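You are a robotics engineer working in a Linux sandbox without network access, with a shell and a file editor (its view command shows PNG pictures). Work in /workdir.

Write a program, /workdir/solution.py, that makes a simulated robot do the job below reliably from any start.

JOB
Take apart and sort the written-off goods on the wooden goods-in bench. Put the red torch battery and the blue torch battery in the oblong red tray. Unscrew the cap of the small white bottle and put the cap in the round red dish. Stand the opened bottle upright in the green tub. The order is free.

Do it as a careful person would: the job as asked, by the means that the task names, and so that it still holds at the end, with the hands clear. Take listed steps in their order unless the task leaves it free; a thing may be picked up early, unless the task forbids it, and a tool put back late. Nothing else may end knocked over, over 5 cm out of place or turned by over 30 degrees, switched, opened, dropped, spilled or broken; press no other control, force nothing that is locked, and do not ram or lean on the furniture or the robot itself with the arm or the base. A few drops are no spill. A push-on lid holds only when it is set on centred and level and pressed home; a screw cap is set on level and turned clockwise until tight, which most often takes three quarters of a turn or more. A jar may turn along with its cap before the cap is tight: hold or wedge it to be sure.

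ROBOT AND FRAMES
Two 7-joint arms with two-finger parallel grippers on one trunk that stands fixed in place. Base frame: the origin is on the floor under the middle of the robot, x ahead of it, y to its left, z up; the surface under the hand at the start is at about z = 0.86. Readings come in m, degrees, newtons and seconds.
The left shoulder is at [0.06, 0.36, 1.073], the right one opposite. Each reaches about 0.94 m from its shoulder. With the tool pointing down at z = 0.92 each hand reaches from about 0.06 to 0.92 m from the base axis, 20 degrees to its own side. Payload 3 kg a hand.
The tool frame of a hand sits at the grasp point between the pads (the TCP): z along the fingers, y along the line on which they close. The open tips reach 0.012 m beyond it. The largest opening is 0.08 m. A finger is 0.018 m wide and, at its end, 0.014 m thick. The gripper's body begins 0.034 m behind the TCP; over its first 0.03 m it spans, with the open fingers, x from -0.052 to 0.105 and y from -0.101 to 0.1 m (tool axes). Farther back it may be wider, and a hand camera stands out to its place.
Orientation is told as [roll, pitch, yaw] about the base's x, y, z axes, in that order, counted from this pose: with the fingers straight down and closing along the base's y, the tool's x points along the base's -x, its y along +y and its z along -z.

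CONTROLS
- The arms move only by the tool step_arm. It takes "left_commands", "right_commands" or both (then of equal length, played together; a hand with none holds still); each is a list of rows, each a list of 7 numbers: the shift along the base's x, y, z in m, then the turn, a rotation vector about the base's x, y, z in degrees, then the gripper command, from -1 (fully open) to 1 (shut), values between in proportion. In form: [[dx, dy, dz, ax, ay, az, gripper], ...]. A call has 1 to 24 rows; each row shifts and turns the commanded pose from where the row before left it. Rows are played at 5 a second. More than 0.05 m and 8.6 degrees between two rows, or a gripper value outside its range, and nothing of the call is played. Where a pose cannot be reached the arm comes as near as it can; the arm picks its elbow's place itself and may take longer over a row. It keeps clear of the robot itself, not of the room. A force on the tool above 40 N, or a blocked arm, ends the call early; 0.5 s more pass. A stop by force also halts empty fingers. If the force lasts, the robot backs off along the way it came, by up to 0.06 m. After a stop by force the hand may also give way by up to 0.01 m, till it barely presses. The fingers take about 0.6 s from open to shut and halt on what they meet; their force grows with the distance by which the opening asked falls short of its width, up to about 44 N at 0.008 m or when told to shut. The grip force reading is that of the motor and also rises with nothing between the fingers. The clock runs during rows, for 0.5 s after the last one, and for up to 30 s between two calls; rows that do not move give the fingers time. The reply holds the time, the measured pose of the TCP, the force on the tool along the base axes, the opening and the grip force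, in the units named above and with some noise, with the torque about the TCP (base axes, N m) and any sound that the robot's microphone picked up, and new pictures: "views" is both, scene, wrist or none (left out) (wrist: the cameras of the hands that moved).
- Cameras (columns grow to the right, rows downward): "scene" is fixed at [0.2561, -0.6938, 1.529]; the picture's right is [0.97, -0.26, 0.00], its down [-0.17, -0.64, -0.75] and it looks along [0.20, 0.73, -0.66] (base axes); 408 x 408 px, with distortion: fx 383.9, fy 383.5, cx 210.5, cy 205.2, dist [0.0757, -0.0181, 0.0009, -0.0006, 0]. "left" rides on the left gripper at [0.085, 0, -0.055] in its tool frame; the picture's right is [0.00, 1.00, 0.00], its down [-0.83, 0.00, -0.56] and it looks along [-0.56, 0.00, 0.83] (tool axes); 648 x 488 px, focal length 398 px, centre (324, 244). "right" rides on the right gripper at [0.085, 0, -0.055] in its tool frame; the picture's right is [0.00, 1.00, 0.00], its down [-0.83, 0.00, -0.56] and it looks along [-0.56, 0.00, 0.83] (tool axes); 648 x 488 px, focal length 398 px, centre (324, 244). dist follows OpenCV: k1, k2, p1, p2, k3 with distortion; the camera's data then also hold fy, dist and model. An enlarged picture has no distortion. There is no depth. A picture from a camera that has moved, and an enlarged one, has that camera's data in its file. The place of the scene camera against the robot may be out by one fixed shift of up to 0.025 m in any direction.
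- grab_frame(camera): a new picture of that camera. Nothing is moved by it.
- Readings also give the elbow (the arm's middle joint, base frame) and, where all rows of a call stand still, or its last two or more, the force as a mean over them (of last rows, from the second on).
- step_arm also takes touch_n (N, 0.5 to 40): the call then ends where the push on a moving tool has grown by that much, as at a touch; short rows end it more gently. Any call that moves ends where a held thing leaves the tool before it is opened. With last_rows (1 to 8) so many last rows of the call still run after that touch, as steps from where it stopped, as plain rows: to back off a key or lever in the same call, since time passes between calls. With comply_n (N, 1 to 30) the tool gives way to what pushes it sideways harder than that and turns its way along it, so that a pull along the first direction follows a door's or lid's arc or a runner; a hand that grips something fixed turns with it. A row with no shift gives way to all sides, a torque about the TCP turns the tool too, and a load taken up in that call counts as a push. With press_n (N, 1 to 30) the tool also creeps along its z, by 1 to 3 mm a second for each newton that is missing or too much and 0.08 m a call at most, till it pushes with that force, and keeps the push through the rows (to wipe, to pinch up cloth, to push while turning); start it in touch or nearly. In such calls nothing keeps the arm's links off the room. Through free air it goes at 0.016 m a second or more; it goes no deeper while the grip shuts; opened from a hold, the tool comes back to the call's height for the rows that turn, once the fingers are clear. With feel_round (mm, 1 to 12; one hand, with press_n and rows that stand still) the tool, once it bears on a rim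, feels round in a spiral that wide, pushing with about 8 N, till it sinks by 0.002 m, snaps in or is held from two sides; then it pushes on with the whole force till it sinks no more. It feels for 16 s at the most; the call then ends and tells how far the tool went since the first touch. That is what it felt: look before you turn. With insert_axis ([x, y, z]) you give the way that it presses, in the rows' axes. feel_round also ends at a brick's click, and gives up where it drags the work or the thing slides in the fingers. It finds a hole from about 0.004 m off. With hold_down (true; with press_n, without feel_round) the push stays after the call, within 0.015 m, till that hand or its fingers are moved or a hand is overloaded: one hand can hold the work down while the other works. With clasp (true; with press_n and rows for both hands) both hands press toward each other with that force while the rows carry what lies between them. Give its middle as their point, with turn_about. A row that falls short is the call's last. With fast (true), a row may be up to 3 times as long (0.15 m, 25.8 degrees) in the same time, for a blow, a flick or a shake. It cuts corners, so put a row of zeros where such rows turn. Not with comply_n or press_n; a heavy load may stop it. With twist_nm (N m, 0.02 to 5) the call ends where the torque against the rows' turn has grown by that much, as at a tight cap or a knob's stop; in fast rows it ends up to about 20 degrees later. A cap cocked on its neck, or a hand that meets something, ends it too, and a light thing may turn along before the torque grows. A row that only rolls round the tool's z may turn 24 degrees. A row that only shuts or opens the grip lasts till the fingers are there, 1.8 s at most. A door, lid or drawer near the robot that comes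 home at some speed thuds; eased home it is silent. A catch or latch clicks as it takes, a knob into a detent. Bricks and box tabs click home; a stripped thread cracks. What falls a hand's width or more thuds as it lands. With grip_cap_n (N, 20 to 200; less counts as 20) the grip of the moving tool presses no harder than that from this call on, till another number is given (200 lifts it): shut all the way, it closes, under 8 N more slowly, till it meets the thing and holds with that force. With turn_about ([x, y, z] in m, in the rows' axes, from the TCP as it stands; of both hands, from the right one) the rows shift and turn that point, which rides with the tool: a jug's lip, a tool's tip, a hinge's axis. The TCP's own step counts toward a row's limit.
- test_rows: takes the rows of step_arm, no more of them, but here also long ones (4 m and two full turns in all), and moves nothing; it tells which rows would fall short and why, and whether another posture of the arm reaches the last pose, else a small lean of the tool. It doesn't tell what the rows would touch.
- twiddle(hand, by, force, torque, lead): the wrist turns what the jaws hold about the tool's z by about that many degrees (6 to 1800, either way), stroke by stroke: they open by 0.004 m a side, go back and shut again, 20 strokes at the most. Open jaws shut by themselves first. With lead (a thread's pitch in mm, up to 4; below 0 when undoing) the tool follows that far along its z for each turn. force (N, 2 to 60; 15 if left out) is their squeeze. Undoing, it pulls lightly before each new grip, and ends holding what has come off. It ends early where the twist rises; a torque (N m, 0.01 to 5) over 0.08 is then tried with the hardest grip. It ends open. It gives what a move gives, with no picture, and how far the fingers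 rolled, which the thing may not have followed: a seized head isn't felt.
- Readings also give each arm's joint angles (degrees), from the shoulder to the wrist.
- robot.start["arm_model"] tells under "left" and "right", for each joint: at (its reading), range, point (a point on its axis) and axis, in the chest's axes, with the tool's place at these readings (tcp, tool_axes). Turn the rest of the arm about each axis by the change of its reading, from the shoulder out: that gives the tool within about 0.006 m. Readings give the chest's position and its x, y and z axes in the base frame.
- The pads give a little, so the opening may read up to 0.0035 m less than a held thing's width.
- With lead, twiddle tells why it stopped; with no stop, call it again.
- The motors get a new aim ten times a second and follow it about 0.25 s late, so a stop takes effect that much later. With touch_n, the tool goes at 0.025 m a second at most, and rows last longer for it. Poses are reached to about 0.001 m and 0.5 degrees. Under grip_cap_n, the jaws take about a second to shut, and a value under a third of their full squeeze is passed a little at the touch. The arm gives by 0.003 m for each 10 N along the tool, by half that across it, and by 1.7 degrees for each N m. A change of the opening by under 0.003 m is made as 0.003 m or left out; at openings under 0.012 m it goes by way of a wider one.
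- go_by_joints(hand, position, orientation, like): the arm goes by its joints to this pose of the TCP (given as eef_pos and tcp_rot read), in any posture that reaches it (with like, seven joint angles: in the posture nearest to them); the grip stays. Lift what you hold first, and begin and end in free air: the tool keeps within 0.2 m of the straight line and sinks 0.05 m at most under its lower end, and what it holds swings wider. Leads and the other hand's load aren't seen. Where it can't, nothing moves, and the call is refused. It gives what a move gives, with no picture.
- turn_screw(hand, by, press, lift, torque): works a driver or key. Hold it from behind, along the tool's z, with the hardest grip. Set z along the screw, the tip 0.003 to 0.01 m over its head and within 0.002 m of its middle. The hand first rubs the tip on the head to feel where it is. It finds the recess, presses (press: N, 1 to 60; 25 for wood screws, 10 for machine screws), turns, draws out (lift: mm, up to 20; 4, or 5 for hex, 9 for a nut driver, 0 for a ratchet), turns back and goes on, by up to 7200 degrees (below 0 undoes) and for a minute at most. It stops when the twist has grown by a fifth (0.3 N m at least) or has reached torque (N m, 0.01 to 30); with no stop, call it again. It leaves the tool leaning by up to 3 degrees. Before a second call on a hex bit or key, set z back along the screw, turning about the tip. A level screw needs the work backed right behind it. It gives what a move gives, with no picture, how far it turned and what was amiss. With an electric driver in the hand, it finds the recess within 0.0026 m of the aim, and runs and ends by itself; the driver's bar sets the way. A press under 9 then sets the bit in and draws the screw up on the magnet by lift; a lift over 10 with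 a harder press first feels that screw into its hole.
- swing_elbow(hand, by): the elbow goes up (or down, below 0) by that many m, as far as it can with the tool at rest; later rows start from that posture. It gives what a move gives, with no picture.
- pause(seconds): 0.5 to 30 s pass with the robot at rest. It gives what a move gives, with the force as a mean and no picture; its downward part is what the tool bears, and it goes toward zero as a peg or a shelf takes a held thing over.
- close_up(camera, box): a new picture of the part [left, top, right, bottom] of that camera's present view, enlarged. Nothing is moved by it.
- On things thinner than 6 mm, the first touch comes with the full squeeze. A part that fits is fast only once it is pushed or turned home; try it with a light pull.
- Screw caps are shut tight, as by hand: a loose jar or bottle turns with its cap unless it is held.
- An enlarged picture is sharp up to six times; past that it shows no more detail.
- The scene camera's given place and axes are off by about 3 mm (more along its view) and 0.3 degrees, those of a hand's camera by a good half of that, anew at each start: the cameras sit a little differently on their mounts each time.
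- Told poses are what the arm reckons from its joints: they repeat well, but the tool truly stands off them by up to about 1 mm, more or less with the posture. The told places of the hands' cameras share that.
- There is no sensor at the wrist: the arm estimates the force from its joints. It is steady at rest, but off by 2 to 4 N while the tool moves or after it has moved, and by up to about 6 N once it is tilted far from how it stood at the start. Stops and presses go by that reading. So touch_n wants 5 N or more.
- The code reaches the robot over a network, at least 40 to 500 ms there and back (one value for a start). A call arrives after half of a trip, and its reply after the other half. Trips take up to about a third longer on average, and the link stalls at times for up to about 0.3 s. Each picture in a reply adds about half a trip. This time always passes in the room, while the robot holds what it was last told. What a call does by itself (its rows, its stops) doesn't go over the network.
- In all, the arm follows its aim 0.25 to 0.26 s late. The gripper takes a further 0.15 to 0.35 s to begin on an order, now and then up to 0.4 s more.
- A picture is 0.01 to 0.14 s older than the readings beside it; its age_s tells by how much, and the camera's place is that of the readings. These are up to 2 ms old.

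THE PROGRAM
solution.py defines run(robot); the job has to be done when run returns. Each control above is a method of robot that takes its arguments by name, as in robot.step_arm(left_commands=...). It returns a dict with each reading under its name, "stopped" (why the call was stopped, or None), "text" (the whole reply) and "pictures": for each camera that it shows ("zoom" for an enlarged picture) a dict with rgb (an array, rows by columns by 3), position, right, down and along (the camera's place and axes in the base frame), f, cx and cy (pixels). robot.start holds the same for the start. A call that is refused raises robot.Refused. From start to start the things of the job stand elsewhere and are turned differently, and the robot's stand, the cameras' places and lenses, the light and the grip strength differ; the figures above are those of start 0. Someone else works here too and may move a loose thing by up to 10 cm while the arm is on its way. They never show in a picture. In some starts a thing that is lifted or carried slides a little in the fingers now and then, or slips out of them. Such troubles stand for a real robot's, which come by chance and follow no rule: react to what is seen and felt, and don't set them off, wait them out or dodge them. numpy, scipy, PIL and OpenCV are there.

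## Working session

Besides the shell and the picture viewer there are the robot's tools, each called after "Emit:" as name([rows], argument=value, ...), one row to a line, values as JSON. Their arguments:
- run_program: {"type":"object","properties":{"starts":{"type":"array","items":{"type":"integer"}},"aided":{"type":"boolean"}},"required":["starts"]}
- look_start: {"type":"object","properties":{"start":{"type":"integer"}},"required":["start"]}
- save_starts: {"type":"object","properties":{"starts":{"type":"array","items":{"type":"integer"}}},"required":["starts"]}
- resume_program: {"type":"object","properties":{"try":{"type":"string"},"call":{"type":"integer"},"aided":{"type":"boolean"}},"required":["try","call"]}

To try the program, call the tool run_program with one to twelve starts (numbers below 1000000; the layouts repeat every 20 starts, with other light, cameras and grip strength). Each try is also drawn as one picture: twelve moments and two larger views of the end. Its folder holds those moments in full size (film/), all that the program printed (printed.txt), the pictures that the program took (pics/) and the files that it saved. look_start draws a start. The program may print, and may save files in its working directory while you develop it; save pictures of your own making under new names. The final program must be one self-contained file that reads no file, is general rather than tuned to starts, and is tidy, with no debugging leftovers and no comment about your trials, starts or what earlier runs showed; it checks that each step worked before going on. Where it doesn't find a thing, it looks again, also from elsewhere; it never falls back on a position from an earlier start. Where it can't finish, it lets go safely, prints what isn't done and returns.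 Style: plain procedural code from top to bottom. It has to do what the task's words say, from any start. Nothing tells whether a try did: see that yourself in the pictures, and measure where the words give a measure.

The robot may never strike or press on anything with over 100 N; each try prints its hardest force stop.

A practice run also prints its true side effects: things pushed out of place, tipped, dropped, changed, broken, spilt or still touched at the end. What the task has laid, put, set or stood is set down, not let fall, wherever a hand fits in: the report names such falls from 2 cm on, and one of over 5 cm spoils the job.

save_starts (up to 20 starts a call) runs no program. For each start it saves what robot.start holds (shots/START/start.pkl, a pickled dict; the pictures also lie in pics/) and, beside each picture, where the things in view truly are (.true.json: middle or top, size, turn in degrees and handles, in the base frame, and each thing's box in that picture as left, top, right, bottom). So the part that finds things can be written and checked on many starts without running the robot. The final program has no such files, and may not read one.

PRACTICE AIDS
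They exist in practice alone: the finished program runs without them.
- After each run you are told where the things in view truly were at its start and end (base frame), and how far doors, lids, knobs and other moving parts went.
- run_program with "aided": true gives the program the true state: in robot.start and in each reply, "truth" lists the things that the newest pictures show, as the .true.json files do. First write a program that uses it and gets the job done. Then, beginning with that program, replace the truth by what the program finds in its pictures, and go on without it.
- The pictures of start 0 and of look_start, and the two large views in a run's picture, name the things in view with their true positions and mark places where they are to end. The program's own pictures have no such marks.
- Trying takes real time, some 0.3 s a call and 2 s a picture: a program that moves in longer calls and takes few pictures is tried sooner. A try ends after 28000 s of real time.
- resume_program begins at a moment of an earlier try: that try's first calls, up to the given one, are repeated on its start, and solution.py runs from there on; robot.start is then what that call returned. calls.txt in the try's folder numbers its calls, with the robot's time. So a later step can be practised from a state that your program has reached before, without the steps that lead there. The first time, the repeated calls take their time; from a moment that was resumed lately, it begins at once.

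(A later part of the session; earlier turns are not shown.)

```bash
cd /workdir; cat > lg.sh <<'E'
#!/bin/bash
# compact log view: lg.sh run from-regex count
sed -e 's/ q \[[^]]*\]//' -e 's/  */ /g' -e 's/stopped in //' -e 's/the force on the tool changed.*/touch/' -e 's/open_and_sort_bottle/oasb/' $1/dev.txt | grep -v -E '>(park|travel|turn_down|turn_sideways)( |>)|^[0-9]+ [0-9.]+ survey' | sed -n "/$2/,\$p" | head -${3:-30} | cut -c1-150
E
chmod +x lg.sh; ./lg.sh runs/005_start4 'close red' 16; echo; ./lg.sh runs/005_start4 'close bottle' 24;  echo; grep -n -m3 -B6 'close cap' runs/005_start4/dev.txt | grep -E 'note|check|close' | head
```

```text
 close red battery True [0.3695 0.0985 0.8892] 0.91 err [ 0 0 -2] tilt 0
55 86.2 sort_away>pick L [0.3681, 0.0991, 1.0198] yaw 0 F [-0.2, 0.2, -1.6] w 0.033 
 note tray True [0.4855 0.299 0.8825] U 0.69 err [56 -1 0] tilt 0
 note tray True [0.4555 0.299 0.8825] U 0.79 err [26 -1 0] tilt 0
 note tray False
 note tray True [0.431 0.3 0.8825] U 0.87 err [1 0 0] tilt 0
 note tray True [0.4855 0.2985 0.8825] U 0.69 err [56 -1 0] tilt 0
 note tray True [0.458 0.299 0.8825] U 0.79 err [28 -1 0] tilt 0
PRINT Trying again: no free place for the red battery.
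77 114.2 clear_hands>put L [0.4279, 0.0296, 0.9862] yaw -60 F [-0.3, 0.6, -1.3] w 0.033 
78 119.0 clear_hands>put>lower L [0.4281, 0.0296, 0.9077] yaw -60 F [-0.4, 0.1, -1.1] w 0.033 
79 121.5 clear_hands>put>lower L [0.4285, 0.0289, 0.9] yaw -60 F [0.1, 0.8, 0.9] w 0.033 STOP row 8 (left hand): touch
81 124.2 clear_hands>put>let_go L [0.4285, 0.0289, 0.9] yaw -60 F [0.3, 0.6, 0.6] w 0.051 
82 125.8 clear_hands>put>let_go L [0.4279, 0.0287, 0.9399] yaw -60 F [0.5, -0.2, -0.9] w 0.051 
83 127.4 clear_hands>put>let_go L [0.4283, 0.0294, 1.0403] yaw -60 F [-0.6, 0.0, -0.5] w 0.0799 
 note red battery True [0.4278 0.0268 0.8892] U 0.81 err [-1 0 -1] tilt 0

 close bottle True [ 0.47 -0.051 0.909] 0.92 err [0 0 0] tilt 1
243 375.1 oasb>pick R [0.4704, -0.0517, 1.0737] yaw 0 F [0.3, 0.1, -0.5] w 0.0435 
247 385.3 oasb>hand_over L [0.4678, 0.009, 1.0406] yaw 148 F [3.0, 3.9, 2.4] w 0.0799 
248 388.6 oasb>hand_over L [0.4678, -0.0485, 1.0401] yaw 172 F [3.2, 2.4, 3.0] w 0.0799 
249 390.7 hand_over>close_on>close_on L [0.4678, -0.0484, 1.0401] yaw -179 F [2.9, 2.4, 2.9] w 0.049 
 close bottle True [ 0.4672 -0.0507 1.0648] 0 err [ 0 -1 0] tilt 1
250 414.6 oasb>unscrew R [0.4676, -0.0505, 1.1181] yaw -140 F [2.0, -0.4, 0.5] w 0.0435 ## fingers rolled: -400.0 ## strokes: 3 STOP it has come off i
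251 417.1 oasb>unscrew R [0.4676, -0.0507, 1.1486] yaw -140 F [-1.2, -0.4, -0.4] w 0.0435 
 note dish True [ 0.4475 -0.25 0.878 ] U 0.79 err [-2 0 0] tilt 0
257 430.0 oasb>put R [0.4472, -0.25, 0.9919] yaw 0 F [-0.9, -1.3, -1.3] w 0.0435 
258 431.2 oasb>put R [0.4481, -0.2497, 0.9604] yaw 0 F [-1.5, 0.7, -0.3] w 0.0435 
259 436.1 oasb>put>lower R [0.4482, -0.2501, 0.8839] yaw 0 F [-1.5, 0.2, 1.7] w 0.0435 
260 437.6 oasb>put>lower R [0.4468, -0.2496, 0.879] yaw 0 F [-1.3, -0.2, 0.5] w 0.0435 
261 439.0 oasb>put>let_go R [0.4468, -0.2497, 0.8789] yaw 0 F [-1.0, 0.0, 0.2] w 0.0585 
262 440.7 oasb>put>let_go R [0.4472, -0.2498, 0.9185] yaw 0 F [0.0, 0.1, -0.5] w 0.0588 
263 442.5 oasb>put>let_go R [0.4467, -0.2497, 1.019] yaw 0 F [1.1, -1.2, -0.1] w 0.0639 
 note cap False
 note cap False
 note cap True [0.7015 0.0195 0.881 ] L-18 0.61 err [ 321 360 -364] tilt 0
272 453.8 oasb>take_top R [0.3804, -0.34, 1.175] yaw 0 F [-0.5, -0.6, -0.2] w 0.0649 
273 456.8 oasb>take_top R [0.4676, -0.0502, 1.1742] yaw 0 F [1.5, 0.2, 0.2] w 0.0649 
276 460.0 oasb>take_top R [0.4673, -0.0498, 1.1387] yaw 0 F [0.1, 0.4, 0.2] w 0.0649 
PRINT Trying again: the bottle is not seen upright in the hand that holds it.
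285 478.6 clear_hands>put L [0.5081, -0.091, 0.9735] yaw -90 F [0.4, -0.8, 0.1] w 0.049 
```

```bash
cd /workdir && wc -l src/* && cat src/a_head.py src/b_see.py
```

```text
   38 src/a_head.py
  228 src/b_see.py
  575 src/c_act.py
   54 src/z_dev.py
  895 total
"""Sort the written-off goods: batteries into the tray, cap into the dish, open bottle into the tub.

Things are found by fitting simple shapes to the pictures of the hand cameras. The bottle is opened
in the air: one hand holds its body from the side while the other unscrews the cap from above.
Lengths are in metres, angles in degrees, places in the base frame.
"""
import cv2
import numpy as np
from scipy.spatial.transform import Rotation

X, Y, Z = np.eye(3)
SIDE = {"left": 1, "right": -1}
OTHER = {"left": "right", "right": "left"}
GOAL = {"blue battery": "tray", "red battery": "tray", "bottle": "tub", "cap": "dish"}
CONTAINERS = ("tray", "dish", "tub")

BENCH = 0.86
FLOOR = 0.004                 # thickness of a container's floor
CLEAR = BENCH + 0.12          # what travels above this height passes over the things of the job
HOLD_LEVEL = BENCH + 0.18     # height of the hand that holds the bottle from the side
WIDE = 0.08                   # largest opening of the fingers
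TIPS = 0.012                  # how far the fingertips reach beyond the grasp point
TOUCH = 7                     # force in newtons that counts as a touch
REACH = 0.78                  # from a shoulder, seen from above, with the fingers down

# Heights over a standing thing's foot at which it is gripped from above, and its width there.
GRIP = {"red battery": (0.04, 0.033), "blue battery": (0.04, 0.033), "cap": (0.0145, 0.044),
        "capped bottle": (0.093, 0.044), "open bottle": (0.088, 0.037)}
BODY_GRIP = 0.024             # height over the bottle's foot at which it is gripped from the side

SEEN = 0.6                    # least match at which a thing counts as seen
STEPS = (0.008, 0.004, 0.002, 0.001, 0.0005)
WOOD = np.array([0.21, -0.32])    # rough colour of wood: log of red and of blue over green


class Mishap(Exception):
    """A step did not work."""


# ---------------------------------------------------------------- shapes

def make_shape(profile, colours, tint, oblong=None):
    """A solid from (radius, height) pairs, with a colour for each band between two of them.

    Its outline has the tint or the pale colour of one of its bands. With oblong (width to length)
    its cross-section is a rounded rectangle.
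    """
    count, power = (64, 14) if oblong else (24, 2)
    angle = np.arange(count) * 2 * np.pi / count
    unit = np.stack([np.cos(angle), np.sin(angle), 0 * angle], axis=1)
    unit = unit / (np.abs(unit) ** power).sum(axis=1, keepdims=True) ** (1 / power) * [1, oblong or 1, 1]
    radius, height = np.max(profile, axis=0)
    rings = np.array([unit * r + Z * (h - height / 2) for r, h in profile])
    rise = np.diff(rings, axis=0)
    shares = (0.2, 0.5, 0.8)
    spots = np.stack([rings[:-1] + share * rise for share in shares], axis=1)
    facets = np.cross(np.roll(spots, -1, axis=2) - np.roll(spots, 1, axis=2), rise[:, None])
    return {"rings": rings, "spots": spots.reshape(-1, 3), "facets": facets.reshape(-1, 3),
            "colours": np.repeat(colours, len(shares) * count), "tint": tint,
            "radius": radius, "height": height, "oblong": oblong}


CELL = [(0, 0), (0.0164, 0), (0.0164, 0.0585), (0, 0.0585)]
BODY = [(0, 0), (0.0235, 0), (0.026, 0.004), (0.026, 0.062), (0.0225, 0.071), (0.018, 0.077)]
SHAPES = {
    "red battery": make_shape(CELL, ["pale", "red", "pale"], "red"),
    "blue battery": make_shape(CELL, ["pale", "blue", "pale"], "blue"),
    "capped bottle": make_shape(BODY + [(0.018, 0.081), (0.0215, 0.081), (0.0215, 0.098), (0, 0.098)],
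                                ["pale"] * 9, "pale"),
    "open bottle": make_shape(BODY + [(0.019, 0.084), (0, 0.084)], ["pale"] * 7, "pale"),
    "cap": make_shape([(0, 0), (0.021, 0), (0.021, 0.016), (0, 0.016)], ["pale"] * 3, "pale"),
    "dish": make_shape([(0, 0), (0.038, 0), (0.058, 0.036), (0, 0.036)], ["red"] * 3, "red"),
    "tray": make_shape([(0, 0), (0.096, 0), (0.098, 0.045), (0, 0.045)], ["red"] * 3, "red", 0.7),
    "tub": make_shape([(0, 0), (0.066, 0), (0.068, 0.06), (0, 0.06)], ["green"] * 3, "green", 0.9),
}


def turn(axis, degrees):
    return Rotation.from_rotvec(np.asarray(axis) * degrees, degrees=True).as_matrix()


def placed(thing, points):
    """Points of a thing's shape in the base frame. A thing is a dict with kind, middle and axes."""
    return points @ thing["axes"].T + thing["middle"]


def is_upright(thing):
    return thing["axes"][2, 2] > 0.9


def heading(vector):
    return np.degrees(np.arctan2(vector[1], vector[0]))


def depth_inside(container, point):
    """How far a point lies inside a container's rim, seen from above; below 0 outside."""
    rim = placed(container, SHAPES[container["kind"]]["rings"][-2])[:, :2]
    return cv2.pointPolygonTest((rim * 1000).astype(np.float32), (point[0] * 1000, point[1] * 1000), True) / 1000


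# ---------------------------------------------------------------- pictures

def ramp(value, low, high):
    return np.clip((value - low) / (high - low), 0, 1)


def project(view, points):
    rays = points - view["position"]
    depth = np.maximum(rays @ view["along"], 0.01)
    return np.stack([view["cx"] + view["f"] * (rays @ view["right"]) / depth,
                     view["cy"] + view["f"] * (rays @ view["down"]) / depth], axis=-1)


def sample(image, pixels):
    pixels = np.atleast_2d(pixels).astype(np.float32)
    values = cv2.remap(image, pixels.reshape(-1, pixels.shape[-2], 2), None, cv2.INTER_LINEAR)
    return values.reshape(pixels.shape[:-1] + image.shape[2:])


def wood_colour(chroma, guess):
    """The commonest colour near the guess: the bench's wood, as this camera shows it."""
    values = chroma[::4, ::4].reshape(-1, 2)
    for reach in (0.2, 0.12, 0.08, 0.08):
        near = values[np.linalg.norm(values - guess, axis=1) < reach]
        if len(near) > len(values) / 10:
            guess = np.median(near, axis=0)
    return guess


def make_view(picture, wood, hidden):
    """A picture with its colour maps, taken relative to the wood, less what the hidden solids cover."""
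    view = dict(picture)
    light = np.log(cv2.GaussianBlur(picture["rgb"].astype(np.float32), (0, 0), 0.8) + 8)
    chroma = light[..., [0, 2]] - light[..., [1]]
    view["light"], view["wood"] = light, wood_colour(chroma, wood)
    red, blue = np.moveaxis(chroma - view["wood"].astype(np.float32), -1, 0)
    redness, blueness = 0.85 * red + 0.52 * blue, 0.85 * blue - 0.52 * red
    view["blue"] = ramp(blue - 0.1 * np.maximum(red, 0), 0.42, 0.54)
    view["red"] = ramp(redness, 0.1, 0.24) * (1 - view["blue"])
    view["green"] = ramp(-redness, 0.1, 0.25)
    view["pale"] = ramp(blueness, 0.08, 0.2) * ramp(np.abs(redness), 0.25, 0.13) * (1 - view["blue"])
    view["open"] = np.ones(redness.shape, np.float32)
    for solid in hidden:
        cv2.fillConvexPoly(view["open"], cv2.convexHull(project(view, solid).astype(np.int32)), 0)
    return view


def finger_solids(position, axes, width):
    """The two fingers of a hand, each as the corners of its tip and of its shank."""
    tip = [(x, y, z) for x in (-0.012, 0.012) for y in (-0.002, 0.018) for z in (-0.012, 0.014)]
    shank = [(x, y, z) for x in (-0.014, 0.014) for y, z in ((0.006, 0), (0.019, 0.006), (0.01, -0.04), (0.04, -0.04))]
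    return [position + ((np.array(part) + Y * width / 2) * [1, side, 1]) @ axes.T
            for part in (tip, shank) for side in (-1, 1)]


def outline(view, thing):
    """Pixels round a thing's outline in a picture, and the outward direction at each."""
    rings = project(view, placed(thing, SHAPES[thing["kind"]]["rings"]))
    corner = rings.min(axis=(0, 1))
    scale = 120 / (rings.max(axis=(0, 1)) - corner).max()
    rings = (((rings - corner) * scale + 4) * 16).astype(np.int32)
    canvas = np.zeros((128, 128), np.uint8)
    for low in range(1, len(rings) - 2):
        cv2.fillConvexPoly(canvas, cv2.convexHull(rings[low:low + 2].reshape(-1, 2)), 1, shift=4)
    edge = max(cv2.findContours(canvas, cv2.RETR_EXTERNAL, cv2.CHAIN_APPROX_NONE)[0], key=len)[:, 0]
    index = np.arange(72) * len(edge) // 72
    along = edge[(index + 4) % len(edge)] - edge[index - 4]
    outward = along[:, ::-1] * [-1, 1] / np.maximum(np.linalg.norm(along, axis=1, keepdims=True), 1)
    return (edge[index] - 4) / scale + corner, outward


def match(view, thing):
    """How well a picture shows the thing in this pose, from 0 to 1."""
    shape = SHAPES[thing["kind"]]
    distance = (thing["middle"] - view["position"]) @ view["along"]
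    if distance < 0.04:
        return 0.0
    pixels, outward = outline(view, thing)
    steps = 0.8 + view["f"] / distance * np.array([0.0003, 0.0015, 0.004])
    pairs = pixels + np.array([-steps, steps])[..., None, None] * outward
    seen = sample(view["open"], pairs).min(axis=0)
    own = np.minimum(sum(sample(view[colour], pairs) for colour in set(shape["colours"])), 1)
    contrast = ramp(np.abs(np.diff(sample(view["light"], pairs), axis=0)[0]).max(axis=-1), 0.04, 0.2)
    border = own[0] * (1 - own[1] * (1 - 0.75 * contrast))

    spots = placed(thing, shape["spots"])
    facing = np.maximum(((view["position"] - spots) * (shape["facets"] @ thing["axes"].T)).sum(axis=1), 0)
    spots = project(view, spots)
    facing = facing * sample(view["open"], spots)
    filled = 1.0
    for colour in set(shape["colours"]):
        weight = facing * (shape["colours"] == colour)
        doubt = 0.02 * facing.sum() + 1e-12
        share = (weight @ sample(view[colour], spots) + 0.5 * doubt) / (weight.sum() + doubt)
        filled = min(filled, ramp(share, 0.0, 0.55))
    return float((border * seen).sum() / max(seen.sum(), 1) * filled * (0.8 * ramp(seen.mean(), 0.1, 0.5) + 0.2 * seen.mean()))


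def refine(view, thing, shifts, pivots, steps=STEPS):
    """Shift a thing along the shifts and turn it about the pivots till it matches best."""
    best = dict(thing, score=match(view, thing))
    for step in steps:
        moves = [(sign * step * np.asarray(way), np.eye(3)) for way in shifts for sign in (1, -1)]
        moves += [(0, turn(axis, sign * step * 1200)) for axis in pivots for sign in (1, -1)]
        for _ in range(12):
            before = best
            for shift, rotation in moves:
                trial = dict(best, middle=best["middle"] + shift, axes=rotation @ best["axes"])
                trial["score"] = match(view, trial)
                if trial["score"] > best["score"]:
                    best = trial
            if best is before:
                break
    return best


def likely_places(view, colour, radius, height, count):
    """Places on the bench over which a picture shows a patch of this colour and about this size."""
    cell = 0.004
    grid = np.stack(np.meshgrid(np.arange(0.15, 1.0, cell), np.arange(-0.8, 0.8, cell), indexing="ij"), axis=-1)
    pixels = project(view, np.dstack([grid, np.full(grid.shape[:2], BENCH + height)]))
    patch = sample(view[colour] * view["open"], pixels)
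    size = radius / cell
    middle = cv2.GaussianBlur(patch, (0, 0), 0.6 * size)
    merit = (middle - 0.7 * cv2.GaussianBlur(patch, (0, 0), 1.6 * size)) * (middle > 0.2)
    places = []
    while len(places) < count and merit.max() > 0.05:
        row, column = np.unravel_index(merit.argmax(), merit.shape)
        places.append(grid[row, column])
        cv2.circle(merit, (int(column), int(row)), int(0.55 * size), 0, -1)
    return places


def resting(kind, place, axes, containers):
    """A thing of this kind at rest on the bench, or on the floor of the container it is in."""
    shape = SHAPES[kind]
    inside = kind not in CONTAINERS and any(depth_inside(box, place) > 0.01 for box in containers)
    rise = shape["height"] / 2 if axes[2, 2] > 0.9 else shape["radius"]
    return {"kind": kind, "axes": axes, "middle": np.array([place[0], place[1], BENCH + FLOOR * inside + rise])}


def settle(view, guess, containers, steps=STEPS):
    """The pose at rest, near a guess, that matches a picture best."""
    thing = resting(guess["kind"], guess["middle"], guess["axes"], containers)
    turns = SHAPES[thing["kind"]]["oblong"] or not is_upright(thing)
    return refine(view, thing, [X, Y], [Z] if turns else [], steps)


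def search(view, kind, containers, last=None):
    """The pose at rest, standing or lying, in which a picture shows a thing of this kind best."""
    shape = SHAPES[kind]
    families = [[turn(Z, yaw) for yaw in range(0, 180, 15)] if shape["oblong"] else [np.eye(3)]]
    if kind not in CONTAINERS:
        ends = (0, 180) if "bottle" in kind else (0,)
        families += [[turn(Z, end + yaw) @ turn(Y, 90) for yaw in range(0, 180, 30)] for end in ends]
    places = likely_places(view, shape["tint"], shape["radius"], shape["height"] / 2, 70)
    if "battery" in kind:
        places += likely_places(view, "pale", shape["radius"], shape["height"], 10)
    starts = [last] if last else []
    for family in families:
        guesses = [resting(kind, place, axes, containers) for place in places for axes in family]
        guesses.sort(key=lambda guess: -match(view, guess))
        rough = [settle(view, guess, containers, (0.008, 0.004)) for guess in guesses[:6]]
        starts += sorted(rough, key=lambda thing: -thing["score"])[:1]
    return max((settle(view, start, containers) for start in starts), key=lambda thing: thing["score"], default=None)
```

```bash
cd /workdir && cat src/c_act.py
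```

```text
# ---------------------------------------------------------------- moving the hands

def tool_axes(yaw, pitch):
    return turn(Z, yaw) @ turn(Y, pitch) @ np.diag([-1.0, 1.0, -1.0])


def tool_pose(job, hand):
    turned = Rotation.from_euler("xyz", job["now"][hand + "_tcp_rot"], degrees=True).as_matrix()
    return np.array(job["now"][hand + "_eef_pos"]), turned @ tool_axes(0, 0)


def tool_angles(job, hand):
    """Yaw and pitch of a hand. The yaw counts the wrist's winding, so it may pass half a turn."""
    axes = tool_pose(job, hand)[1]
    yaw = heading(axes[:, 1]) - 90
    wound = SIDE[hand] * (job["now"][hand + "_joint angles"][6] - 20)
    yaw += 360 * round((wound - yaw) / 360)
    return yaw, np.degrees(np.arctan2(-axes[:, 2] @ turn(Z, yaw)[:, 0], -axes[2, 2]))


def from_shoulder(hand, place):
    return np.asarray(place)[:2] - [0.06, 0.36 * SIDE[hand]]


def yaw_range(hand, place):
    """The yaws that the wrist's last joint allows at a place, with the fingers down."""
    return np.sort(heading(from_shoulder(hand, place)) + SIDE[hand] * np.array([-200, 110]))


def width(job, hand):
    return job["now"][hand + "_gripper_width"]


def play(job, hand, rows, **options):
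    """Play rows of shifts and turns with the hand's present opening. Tells whether they ran to their end."""
    grip = 1 - 2 * job["opening"][hand] / WIDE
    rows = [[float(value) for value in (*row, grip)] for row in rows]
    for first in range(0, len(rows), 24):
        job["now"].update(job["robot"].step_arm(**{hand + "_commands": rows[first:first + 24]}, **options))
        if job["now"]["stopped"]:
            return False
    return True


def set_opening(job, hand, opening):
    job["opening"][hand] = min(opening, WIDE)
    play(job, hand, [np.zeros(6)] * 2)


def wait(job):
    job["now"].update(job["robot"].pause(seconds=0.5))


def check_hold(job, hand):
    load = job["load"][hand]
    if load and width(job, hand) < 0.6 * load["width"]:
        job["load"][hand] = None
        job["things"][load["name"]] = dict(job["things"][load["name"]], middle=tool_pose(job, hand)[0], lost=True)
        raise Mishap(f"the {load['name']} slipped out of the {hand} hand")


def move(job, hand, place, yaw=None, pitch=0, pace=0.03, feel=False):
    """Move a hand in a straight line. With feel it stops at a touch, and tells whether it arrived."""
    start, axes = tool_pose(job, hand)
    angles = np.array(tool_angles(job, hand))
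    change = np.array([angles[0] if yaw is None else yaw, pitch]) - angles
    count = int(max(np.linalg.norm(place - start) / pace, np.abs(change).sum() / 7)) + 1
    rows = []
    for row in range(1, count + 1):
        before, axes = axes, tool_axes(*(angles + change * row / count))
        rows.append([*(place - start) / count, *Rotation.from_matrix(axes @ before.T).as_rotvec(degrees=True)])
    ended = play(job, hand, rows, **({"touch_n": TOUCH} if feel else {}))
    if not ended:
        wait(job)
    check_hold(job, hand)
    reached, reached_axes = tool_pose(job, hand)
    off = np.degrees(Rotation.from_matrix(reached_axes @ axes.T).magnitude())
    if (ended or not feel) and (np.linalg.norm(reached - place) > 0.008 or off > 5):
        raise Mishap(f"the {hand} hand did not get to {np.round(place, 3)}")
    return ended


def at_height(place, height):
    return np.array([place[0], place[1], height])


def hang(job, hand):
    """How far the lowest point of a hand, or of its load, lies under the grasp point."""
    load = job["load"][hand]
    if not load:
        return TIPS
    return max(TIPS, placed(load, SHAPES[load["kind"]]["rings"])[..., 2].max())


def travel(job, hand, place, yaw):
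    """Go to a place with the fingers down: up, over the things on the bench, and down."""
    here = tool_pose(job, hand)[0]
    level = CLEAR + hang(job, hand)
    if here[2] < level - 0.005:
        move(job, hand, at_height(here, level))
    if place[2] < max(here[2], level) - 0.03 and job["load"][hand] or place[2] < level - 0.005:
        move(job, hand, at_height(place, max(here[2], level)), yaw)
    move(job, hand, place, yaw)


def beside(job, hand, back, up=0.0):
    """A place on the way along which a hand comes to the bottle from its own side."""
    return job["station"] + SIDE[hand] * back * Y + up * Z


def turn_sideways(job, hand):
    """Bring a hand level, camera below, pointing at the place where the bottle is opened."""
    travel(job, hand, beside(job, hand, 0.3, 0.13), -90 * SIDE[hand])
    move(job, hand, beside(job, hand, 0.22, 0.09), -90 * SIDE[hand], -90)


def turn_down(job, hand):
    """Draw a level hand back and point its fingers down again."""
    if tool_angles(job, hand)[1] > -20:
        return
    here = tool_pose(job, hand)[0]
    if here[2] < HOLD_LEVEL + 0.05:
        move(job, hand, here + 0.06 * SIDE[hand] * Y, pitch=-90)
        move(job, hand, beside(job, hand, 0.22, 0.09), pitch=-90)
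    move(job, hand, beside(job, hand, 0.3, 0.13), -90 * SIDE[hand])


def park(job, hand):
    turn_down(job, hand)
    travel(job, hand, np.array([0.38, 0.34 * SIDE[hand], 1.25]), 0)


# ---------------------------------------------------------------- looking

def kind_of(job, name):
    return name if name != "bottle" else "capped bottle" if job["capped"] else "open bottle"


def containers(job):
    return [job["things"][name] for name in CONTAINERS if name in job["things"]]


def loose_names(job):
    """The things that should be somewhere on the bench, containers first."""
    held = [load["name"] for load in job["load"].values() if load]
    return [name for name in (*CONTAINERS, *GOAL) if name not in held and not (name == "cap" and job["capped"])]


def carried(job, hand):
    """A hand's load in the base frame."""
    position, axes = tool_pose(job, hand)
    load = job["load"][hand]
    return {"kind": load["kind"], "middle": position + axes @ load["middle"], "axes": axes @ load["axes"]}


def take_view(job, hand):
    wait(job)
    picture = job["robot"].grab_frame(camera=hand)["pictures"][hand]
    hidden = finger_solids(*tool_pose(job, hand), width(job, hand))
    if job["load"][hand]:
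        load = carried(job, hand)
        hidden.append(placed(load, 1.2 * SHAPES[load["kind"]]["rings"].reshape(-1, 3)))
    view = make_view(picture, job["wood"][hand], hidden)
    job["wood"][hand] = view["wood"]
    return view


def note(job, views, name):
    """Note where these views show a thing best. Tells whether they show it at all."""
    last = job["things"].get(name)
    if last and last.get("lost"):
        last = None
    found = [search(view, kind_of(job, name), containers(job), last) for view in views]
    best = max(filter(None, found), key=lambda thing: thing["score"], default=None)
    if not best or best["score"] < SEEN:
        return False
    job["things"][name] = best
    return True


def survey(job, names):
    """Look over the bench with the empty hands, from more places while a thing is missing."""
    hands = [hand for hand in SIDE if not job["load"][hand]]
    missing = list(names)
    for x, y, z, pitch in ((0.38, 0.22, 1.27, 5), (0.42, 0.04, 1.2, 15), (0.45, 0.42, 1.27, 15), (0.52, 0.15, 1.2, 0)):
        views = []
        for hand in hands:
            park(job, hand)
        for hand in hands:
            move(job, hand, np.array([x, y * SIDE[hand], z]), 0, pitch, pace=0.04)
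            views.append(take_view(job, hand))
            park(job, hand)
        missing = [name for name in missing if not note(job, views, name)]
        if not missing:
            break
    return missing


def look_for(job, hand, name):
    """Find a thing: from here, else from higher up, else all over the bench. Gives how far off it was."""
    before = job["things"][name]
    view = take_view(job, hand)
    if not note(job, [view], name):
        travel(job, hand, at_height(before["middle"], BENCH + 0.32) - 0.04 * X, 0)
        if not note(job, [take_view(job, hand)], name):
            park(job, hand)
            if not note(job, [take_view(job, hand)], name) and survey(job, [name]):
                job["things"][name] = dict(before, lost=True)
                raise Mishap(f"the {name} is not to be seen")
        return np.inf
    return difference(before, job["things"][name])


def difference(one, other):
    """How far two poses of a thing lie apart; a turn counts by how far it moves the thing's ends."""
    turned = np.linalg.norm(one["axes"][:, 2] - other["axes"][:, 2])
    if "bottle" not in one["kind"]:
        turned = min(turned, np.linalg.norm(one["axes"][:, 2] + other["axes"][:, 2]))
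    return np.linalg.norm(one["middle"] - other["middle"]) + 0.03 * turned


def is_done(job, name):
    thing, box = job["things"].get(name), job["things"].get(GOAL[name])
    if not thing or not box or thing.get("lost") or depth_inside(box, thing["middle"]) < 0.012:
        return False
    return name != "bottle" or (is_upright(thing) and not job["capped"])


# ---------------------------------------------------------------- picking up and setting down

def obstacles(job, name):
    """Points on the known things other than this one."""
    things = [job["things"][other] for other in loose_names(job) if other != name and other in job["things"]]
    things = [thing for thing in things if not thing.get("lost")]
    things += [carried(job, hand) for hand, load in job["load"].items() if load and load["name"] != name]
    points = [np.zeros((1, 3))]
    for thing in things:
        shape = SHAPES[thing["kind"]]
        if thing["kind"] in CONTAINERS:
            points.append(placed(thing, shape["rings"][-2]))
        else:
            points += [placed(thing, shape["rings"].reshape(-1, 3)), placed(thing, shape["spots"])]
    return np.vstack(points)


def room(points, place, yaw, opening, load_radius=0.0):
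    """The gap that a hand, come down from above to this place, keeps from the points."""
    local = (points - place) @ tool_axes(yaw, 0)
    gaps = []
    for back, front, across, lowest in ((-0.01, 0.01, opening / 2 + 0.02, TIPS), (-0.052, 0.04, 0.102, -0.034),
                                        (0.0, 0.105, 0.025, -0.034)):
        gaps.append(np.max([back - local[:, 0], local[:, 0] - front, np.abs(local[:, 1]) - across,
                            local[:, 2] - lowest], axis=0).min())
    if load_radius:
        gaps.append(np.hypot(local[:, 0], local[:, 1]).min() - load_radius)
    return min(gaps)


def plan_grip(job, hand, name):
    """Place, yaw and width at which to grip a thing from above."""
    thing = job["things"][name]
    shape, axis = SHAPES[thing["kind"]], thing["axes"][:, 2]
    low, high = yaw_range(hand, thing["middle"])
    if is_upright(thing):
        height, size = GRIP[thing["kind"]]
        place = thing["middle"] + (height - shape["height"] / 2) * Z
        yaws = [yaw for yaw in range(-180, 181, 15) if low <= yaw <= high]
    else:
        place, size = thing["middle"], 2 * shape["radius"]
        yaws = heading(axis) + np.arange(-360, 361, 360 if name == "bottle" else 180)
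        beyond = np.abs(yaws - np.clip(yaws, low, high))
        yaws = np.clip(yaws[beyond == beyond.min()], low, high)
        if name == "bottle":
            place = place + (BODY_GRIP - shape["height"] / 2) * axis
    points = obstacles(job, name)
    yaw = max(yaws, key=lambda yaw: min(room(points, place, yaw, size + 0.022), 0.015) - 2e-5 * abs(yaw))
    return place, yaw, size


def close_on(job, hand, name, thing, size):
    """Shut the fingers on a thing. Tells whether they hold it; if not they open again."""
    set_opening(job, hand, 0)
    if abs(width(job, hand) - size + 0.001) > 0.005:
        set_opening(job, hand, WIDE)
        return False
    position, axes = tool_pose(job, hand)
    offset = (thing["middle"] - position) @ axes * [1, 0, 1]
    job["load"][hand] = {"name": name, "kind": thing["kind"], "width": width(job, hand),
                         "middle": offset, "axes": axes.T @ thing["axes"]}
    return True


def reach_for(job, hand, name):
    """Bring the open fingers round a thing, looking on the way. Tells whether it stayed where it was."""
    place, yaw, size = plan_grip(job, hand, name)
    top = placed(job["things"][name], SHAPES[kind_of(job, name)]["rings"])[..., 2].max()
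    job["opening"][hand] = WIDE
    travel(job, hand, at_height(place, top + 0.11), yaw)
    if look_for(job, hand, name) > 0.02:
        return False
    view = take_view(job, hand)
    for other in loose_names(job):
        if other != name and other in job["things"] and not is_done_or_full(job, other):
            note_if_clear(job, view, other)
    place, yaw, size = plan_grip(job, hand, name)
    job["opening"][hand] = min(size + 0.026, WIDE)
    move(job, hand, at_height(place, top + 0.11), yaw)
    move(job, hand, at_height(place, top + 0.03), yaw)
    if look_for(job, hand, name) > 0.008:
        return False
    place, fresh_yaw, size = plan_grip(job, hand, name)
    if abs(fresh_yaw - yaw) < 10:
        yaw = fresh_yaw
    move(job, hand, at_height(place, top + 0.025), yaw)
    if not move(job, hand, place, yaw, pace=0.005, feel=True):
        return False
    thing = job["things"][name]
    check = settle(take_view(job, hand), thing, containers(job))
    return check["score"] > 0.3 and difference(check, thing) < 0.008


def is_done_or_full(job, name):
    return name in GOAL and is_done(job, name)


def note_if_clear(job, view, name):
    """Follow a thing that someone has moved, if this view shows it beyond doubt."""
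    thing = search(view, kind_of(job, name), containers(job), None if job["things"][name].get("lost") else job["things"][name])
    if thing and thing["score"] > 0.8:
        job["things"][name] = thing


def pick(job, hand, name):
    for _ in range(5):
        if reach_for(job, hand, name) and close_on(job, hand, name, job["things"][name], plan_grip(job, hand, name)[2]):
            here = tool_pose(job, hand)[0]
            move(job, hand, at_height(here, CLEAR + hang(job, hand)), pace=0.02)
            return
    raise Mishap(f"the {hand} hand got no grip on the {name}")


def plan_spot(job, hand, target):
    """Place and yaw of a hand at which its load rests in a container, or on the bench if there is none."""
    load = job["load"][hand]
    shape = SHAPES[load["kind"]]
    if target:
        box = job["things"][target]
        shifts = (-0.04, 0.04, -0.055, 0.055) if target == "tray" else (0,)
        spots = [box["middle"] + shift * box["axes"][:, 0] * np.sign(box["axes"][0, 0] + 1e-6) for shift in shifts]
    else:
        spots = [job["station"] + [x, y, 0] for x in (0, 0.04, -0.04) for y in (0, 0.04, -0.04, 0.08, -0.08)]
    height = BENCH + (FLOOR if target else 0) + hang(job, hand)
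    radius = shape["radius"] if is_upright(carried(job, hand)) else shape["height"] / 2 + np.hypot(*load["middle"][:2])
    points = obstacles(job, load["name"])
    options = [(at_height(spot, height), yaw) for spot in spots for yaw in (0, -15, 15, -30, 30, -45, 45, -60, 60, -90, 90)
               if yaw_range(hand, spot)[0] <= yaw <= yaw_range(hand, spot)[1]]
    enough = 0.01 if target else 0.03
    return max(options, key=lambda option: min(room(points, *option, load["width"] + 0.016, radius), enough) - 2e-5 * abs(option[1]))


def lower(job, hand, place):
    """Lower a load till it rests. Tells whether it came down about as far as it should."""
    lowest = max(place[2] - 0.004, place[2] - hang(job, hand) + TIPS + 0.002)
    if move(job, hand, place + 0.008 * Z, pace=0.004, feel=True):
        move(job, hand, at_height(place, lowest), pace=0.0015, feel=True)
    return tool_pose(job, hand)[0][2] < place[2] + 0.02


def let_go(job, hand):
    """Open the fingers a little and rise clear of what they held."""
    load, thing = job["load"][hand], carried(job, hand)
    set_opening(job, hand, load["width"] + 0.018)
    job["load"][hand] = None
    job["things"][load["name"]] = thing
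    here = tool_pose(job, hand)[0]
    move(job, hand, here + 0.04 * Z, pace=0.012)
    job["opening"][hand] = WIDE
    move(job, hand, here + 0.14 * Z)


def put(job, hand, target):
    """Set a hand's load down in a container, or on the bench if there is none, and see where it is."""
    name = job["load"][hand]["name"]
    for _ in range(5):
        place, yaw = plan_spot(job, hand, target)
        travel(job, hand, at_height(place, CLEAR + hang(job, hand)), yaw)
        if target:
            if look_for(job, hand, target) > 0.012:
                continue
            place, yaw = plan_spot(job, hand, target)
            move(job, hand, at_height(place, CLEAR + hang(job, hand)), yaw)
        move(job, hand, place + 0.085 * Z, yaw, pace=0.02)
        if lower(job, hand, place):
            let_go(job, hand)
            look_for(job, hand, name)
            return
    raise Mishap(f"no free place for the {name}")


# ---------------------------------------------------------------- the job

def nearer_hand(place):
    return "left" if place[1] > 0 else "right"


def bring_within_reach(job, hand, name):
    """Let the other hand move a thing to the middle of the bench if this hand cannot get to it."""
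    if np.linalg.norm(from_shoulder(hand, job["things"][name]["middle"])) > REACH:
        park(job, hand)
        pick(job, OTHER[hand], name)
        put(job, OTHER[hand], None)
    park(job, OTHER[hand])


def sort_away(job, name):
    """Take a loose thing from the bench to its container."""
    hand = nearer_hand(job["things"][GOAL[name]]["middle"])
    bring_within_reach(job, hand, name)
    pick(job, hand, name)
    put(job, hand, GOAL[name])


def hand_over(job, top, holder):
    """The holder grips the body of the bottle that hangs from the top hand."""
    travel(job, top, job["station"] + (GRIP["capped bottle"][0] - BODY_GRIP) * Z, 0)
    job["opening"][holder] = WIDE
    turn_sideways(job, holder)
    check_hold(job, top)
    move(job, holder, beside(job, holder, 0.06), pitch=-90)
    check_hold(job, top)
    if not move(job, holder, beside(job, holder, 0.002), pitch=-90, pace=0.005, feel=True):
        raise Mishap("something is in the way of the hand that is to hold the bottle")
    check_hold(job, top)
    if not close_on(job, holder, "bottle", carried(job, top), 2 * SHAPES["open bottle"]["radius"] - 0.002):
        raise Mishap("no grip on the bottle's body")


def stand_up(job, holder):
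    """The holder picks the lying bottle up near its foot and turns it upright."""
    bring_within_reach(job, holder, "bottle")
    pick(job, holder, "bottle")
    turn_sideways(job, holder)
    move(job, holder, beside(job, holder, 0.0), pitch=-90)
    load = job["load"][holder]
    load["axes"] = tool_pose(job, holder)[1].T


def take_top(job, top, holder):
    """The top hand grips the cap, or the neck, of the bottle that stands in the holder."""
    kind = kind_of(job, "bottle")
    height, size = GRIP[kind]
    check_hold(job, holder)
    bottle = carried(job, holder)
    job["opening"][top] = WIDE
    for rise in (0.07, 0.035):
        place = placed(bottle, (height - SHAPES[kind]["height"] / 2) * Z)
        here = tool_pose(job, top)[0]
        if np.linalg.norm((here - place)[:2]) > 0.02:
            move(job, top, at_height(here, place[2] + rise))
        move(job, top, place + rise * Z, 0)
        view = take_view(job, top)
        check_hold(job, holder)
        guesses = [dict(bottle, middle=bottle["middle"] + shift * Z) for shift in (0, -0.008, -0.016)]
        bottle = max((refine(view, guess, [Y, Z], [X], STEPS[1:]) for guess in guesses), key=lambda thing: thing["score"])
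        if bottle["score"] < 0.45:
            raise Mishap("the bottle is not seen upright in the hand that holds it")
    place = placed(bottle, (height - SHAPES[kind]["height"] / 2) * Z)
    job["opening"][top] = size + 0.022
    move(job, top, place + 0.03 * Z)
    if not move(job, top, place, pace=0.005, feel=True) or not close_on(job, top, "bottle", bottle, size):
        raise Mishap("no grip on the bottle's top")


def unscrew(job, top, holder):
    """Turn the cap off the bottle that both hands hold, and lift it clear."""
    for _ in range(4):
        size = job["load"][top]["width"]
        job["load"][top] = None
        job["now"].update(job["robot"].twiddle(hand=top, by=-720, force=30, torque=2, lead=-3))
        check_hold(job, holder)
        here = tool_pose(job, top)[0]
        if abs(width(job, top) - size) < 0.003 and "come off" in (job["now"]["stopped"] or ""):
            job["opening"][top] = 0
            if move(job, top, here + 0.03 * Z, pace=0.004, feel=True):
                break
        set_opening(job, top, size + 0.02)
        move(job, top, at_height(here, here[2] + 0.04), pace=0.01)
        take_top(job, top, holder)
    else:
        raise Mishap("the cap does not come off")
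    job["capped"] = False
    body, kind = job["load"][holder], "open bottle"
    shorter = SHAPES["capped bottle"]["height"] - SHAPES[kind]["height"]
    body.update(kind=kind, middle=body["middle"] - shorter / 2 * body["axes"][:, 2])
    job["load"][top] = {"name": "cap", "kind": "cap", "width": size, "middle": 0.003 * Z, "axes": tool_axes(0, 0)}
    job["things"]["cap"] = carried(job, top)


def open_and_sort_bottle(job):
    top = nearer_hand(job["things"]["tub"]["middle"] + job["things"]["dish"]["middle"])
    holder = OTHER[top]
    if not is_upright(job["things"]["bottle"]):
        stand_up(job, holder)
        take_top(job, top, holder)
    else:
        bring_within_reach(job, top, "bottle")
        pick(job, top, "bottle")
        if job["capped"]:
            hand_over(job, top, holder)
    if job["capped"]:
        unscrew(job, top, holder)
        try:
            put(job, top, "dish")
        except Mishap as mishap:
            print(f"Going on with the bottle: {mishap}.")
            if job["load"][top]:
                raise
        take_top(job, top, holder)
    if job["load"][holder]:
        set_opening(job, holder, WIDE)
        job["load"][holder] = None
        turn_down(job, holder)
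    put(job, top, "tub")


def clear_hands(job):
    """Set down on the bench whatever the hands still hold, and take them out of the way."""
    if all(job["load"].values()) and len({load["name"] for load in job["load"].values()}) == 1:
        holder = min(SIDE, key=lambda hand: tool_angles(job, hand)[1])
        set_opening(job, holder, WIDE)
        job["load"][holder] = None
    for hand in sorted(SIDE, key=lambda hand: (bool(job["load"][hand]), -tool_angles(job, hand)[1])):
        for _ in range(2):
            try:
                if job["load"][hand]:
                    turn_down(job, hand)
                    put(job, hand, None)
                if width(job, hand) < 0.01:
                    set_opening(job, hand, WIDE)
                park(job, hand)
                break
            except (Mishap, job["robot"].Refused) as mishap:
                print(f"While clearing the hands: {mishap}.")


def run(robot):
    job = {"robot": robot, "now": dict(robot.start), "things": {}, "capped": True,
           "opening": dict.fromkeys(SIDE, WIDE), "load": dict.fromkeys(SIDE), "wood": dict.fromkeys(SIDE, WOOD)}
    survey(job, loose_names(job))
    job["station"] = at_height(np.clip(job["things"]["bottle"]["middle"], [0.44, -0.15, 0], [0.58, 0.15, 2]), HOLD_LEVEL)
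    for _ in range(3):
        for name in GOAL:
            for _ in range(4):
                if is_done(job, name) or name not in job["things"]:
                    break
                try:
                    if job["things"][name].get("lost") and survey(job, [name]):
                        break
                    if name == "bottle":
                        open_and_sort_bottle(job)
                    else:
                        sort_away(job, name)
                except (Mishap, robot.Refused) as mishap:
                    print(f"Trying again: {mishap}.")
                    clear_hands(job)
        for name in survey(job, loose_names(job)):
            if name in job["things"]:
                job["things"][name]["lost"] = True
        if all(is_done(job, name) for name in GOAL):
            print("All sorted.")
            return
    for name in GOAL:
        if not is_done(job, name):
            print(f"Not done: the {name} is not seen in the {GOAL[name]} as it should be.")
```

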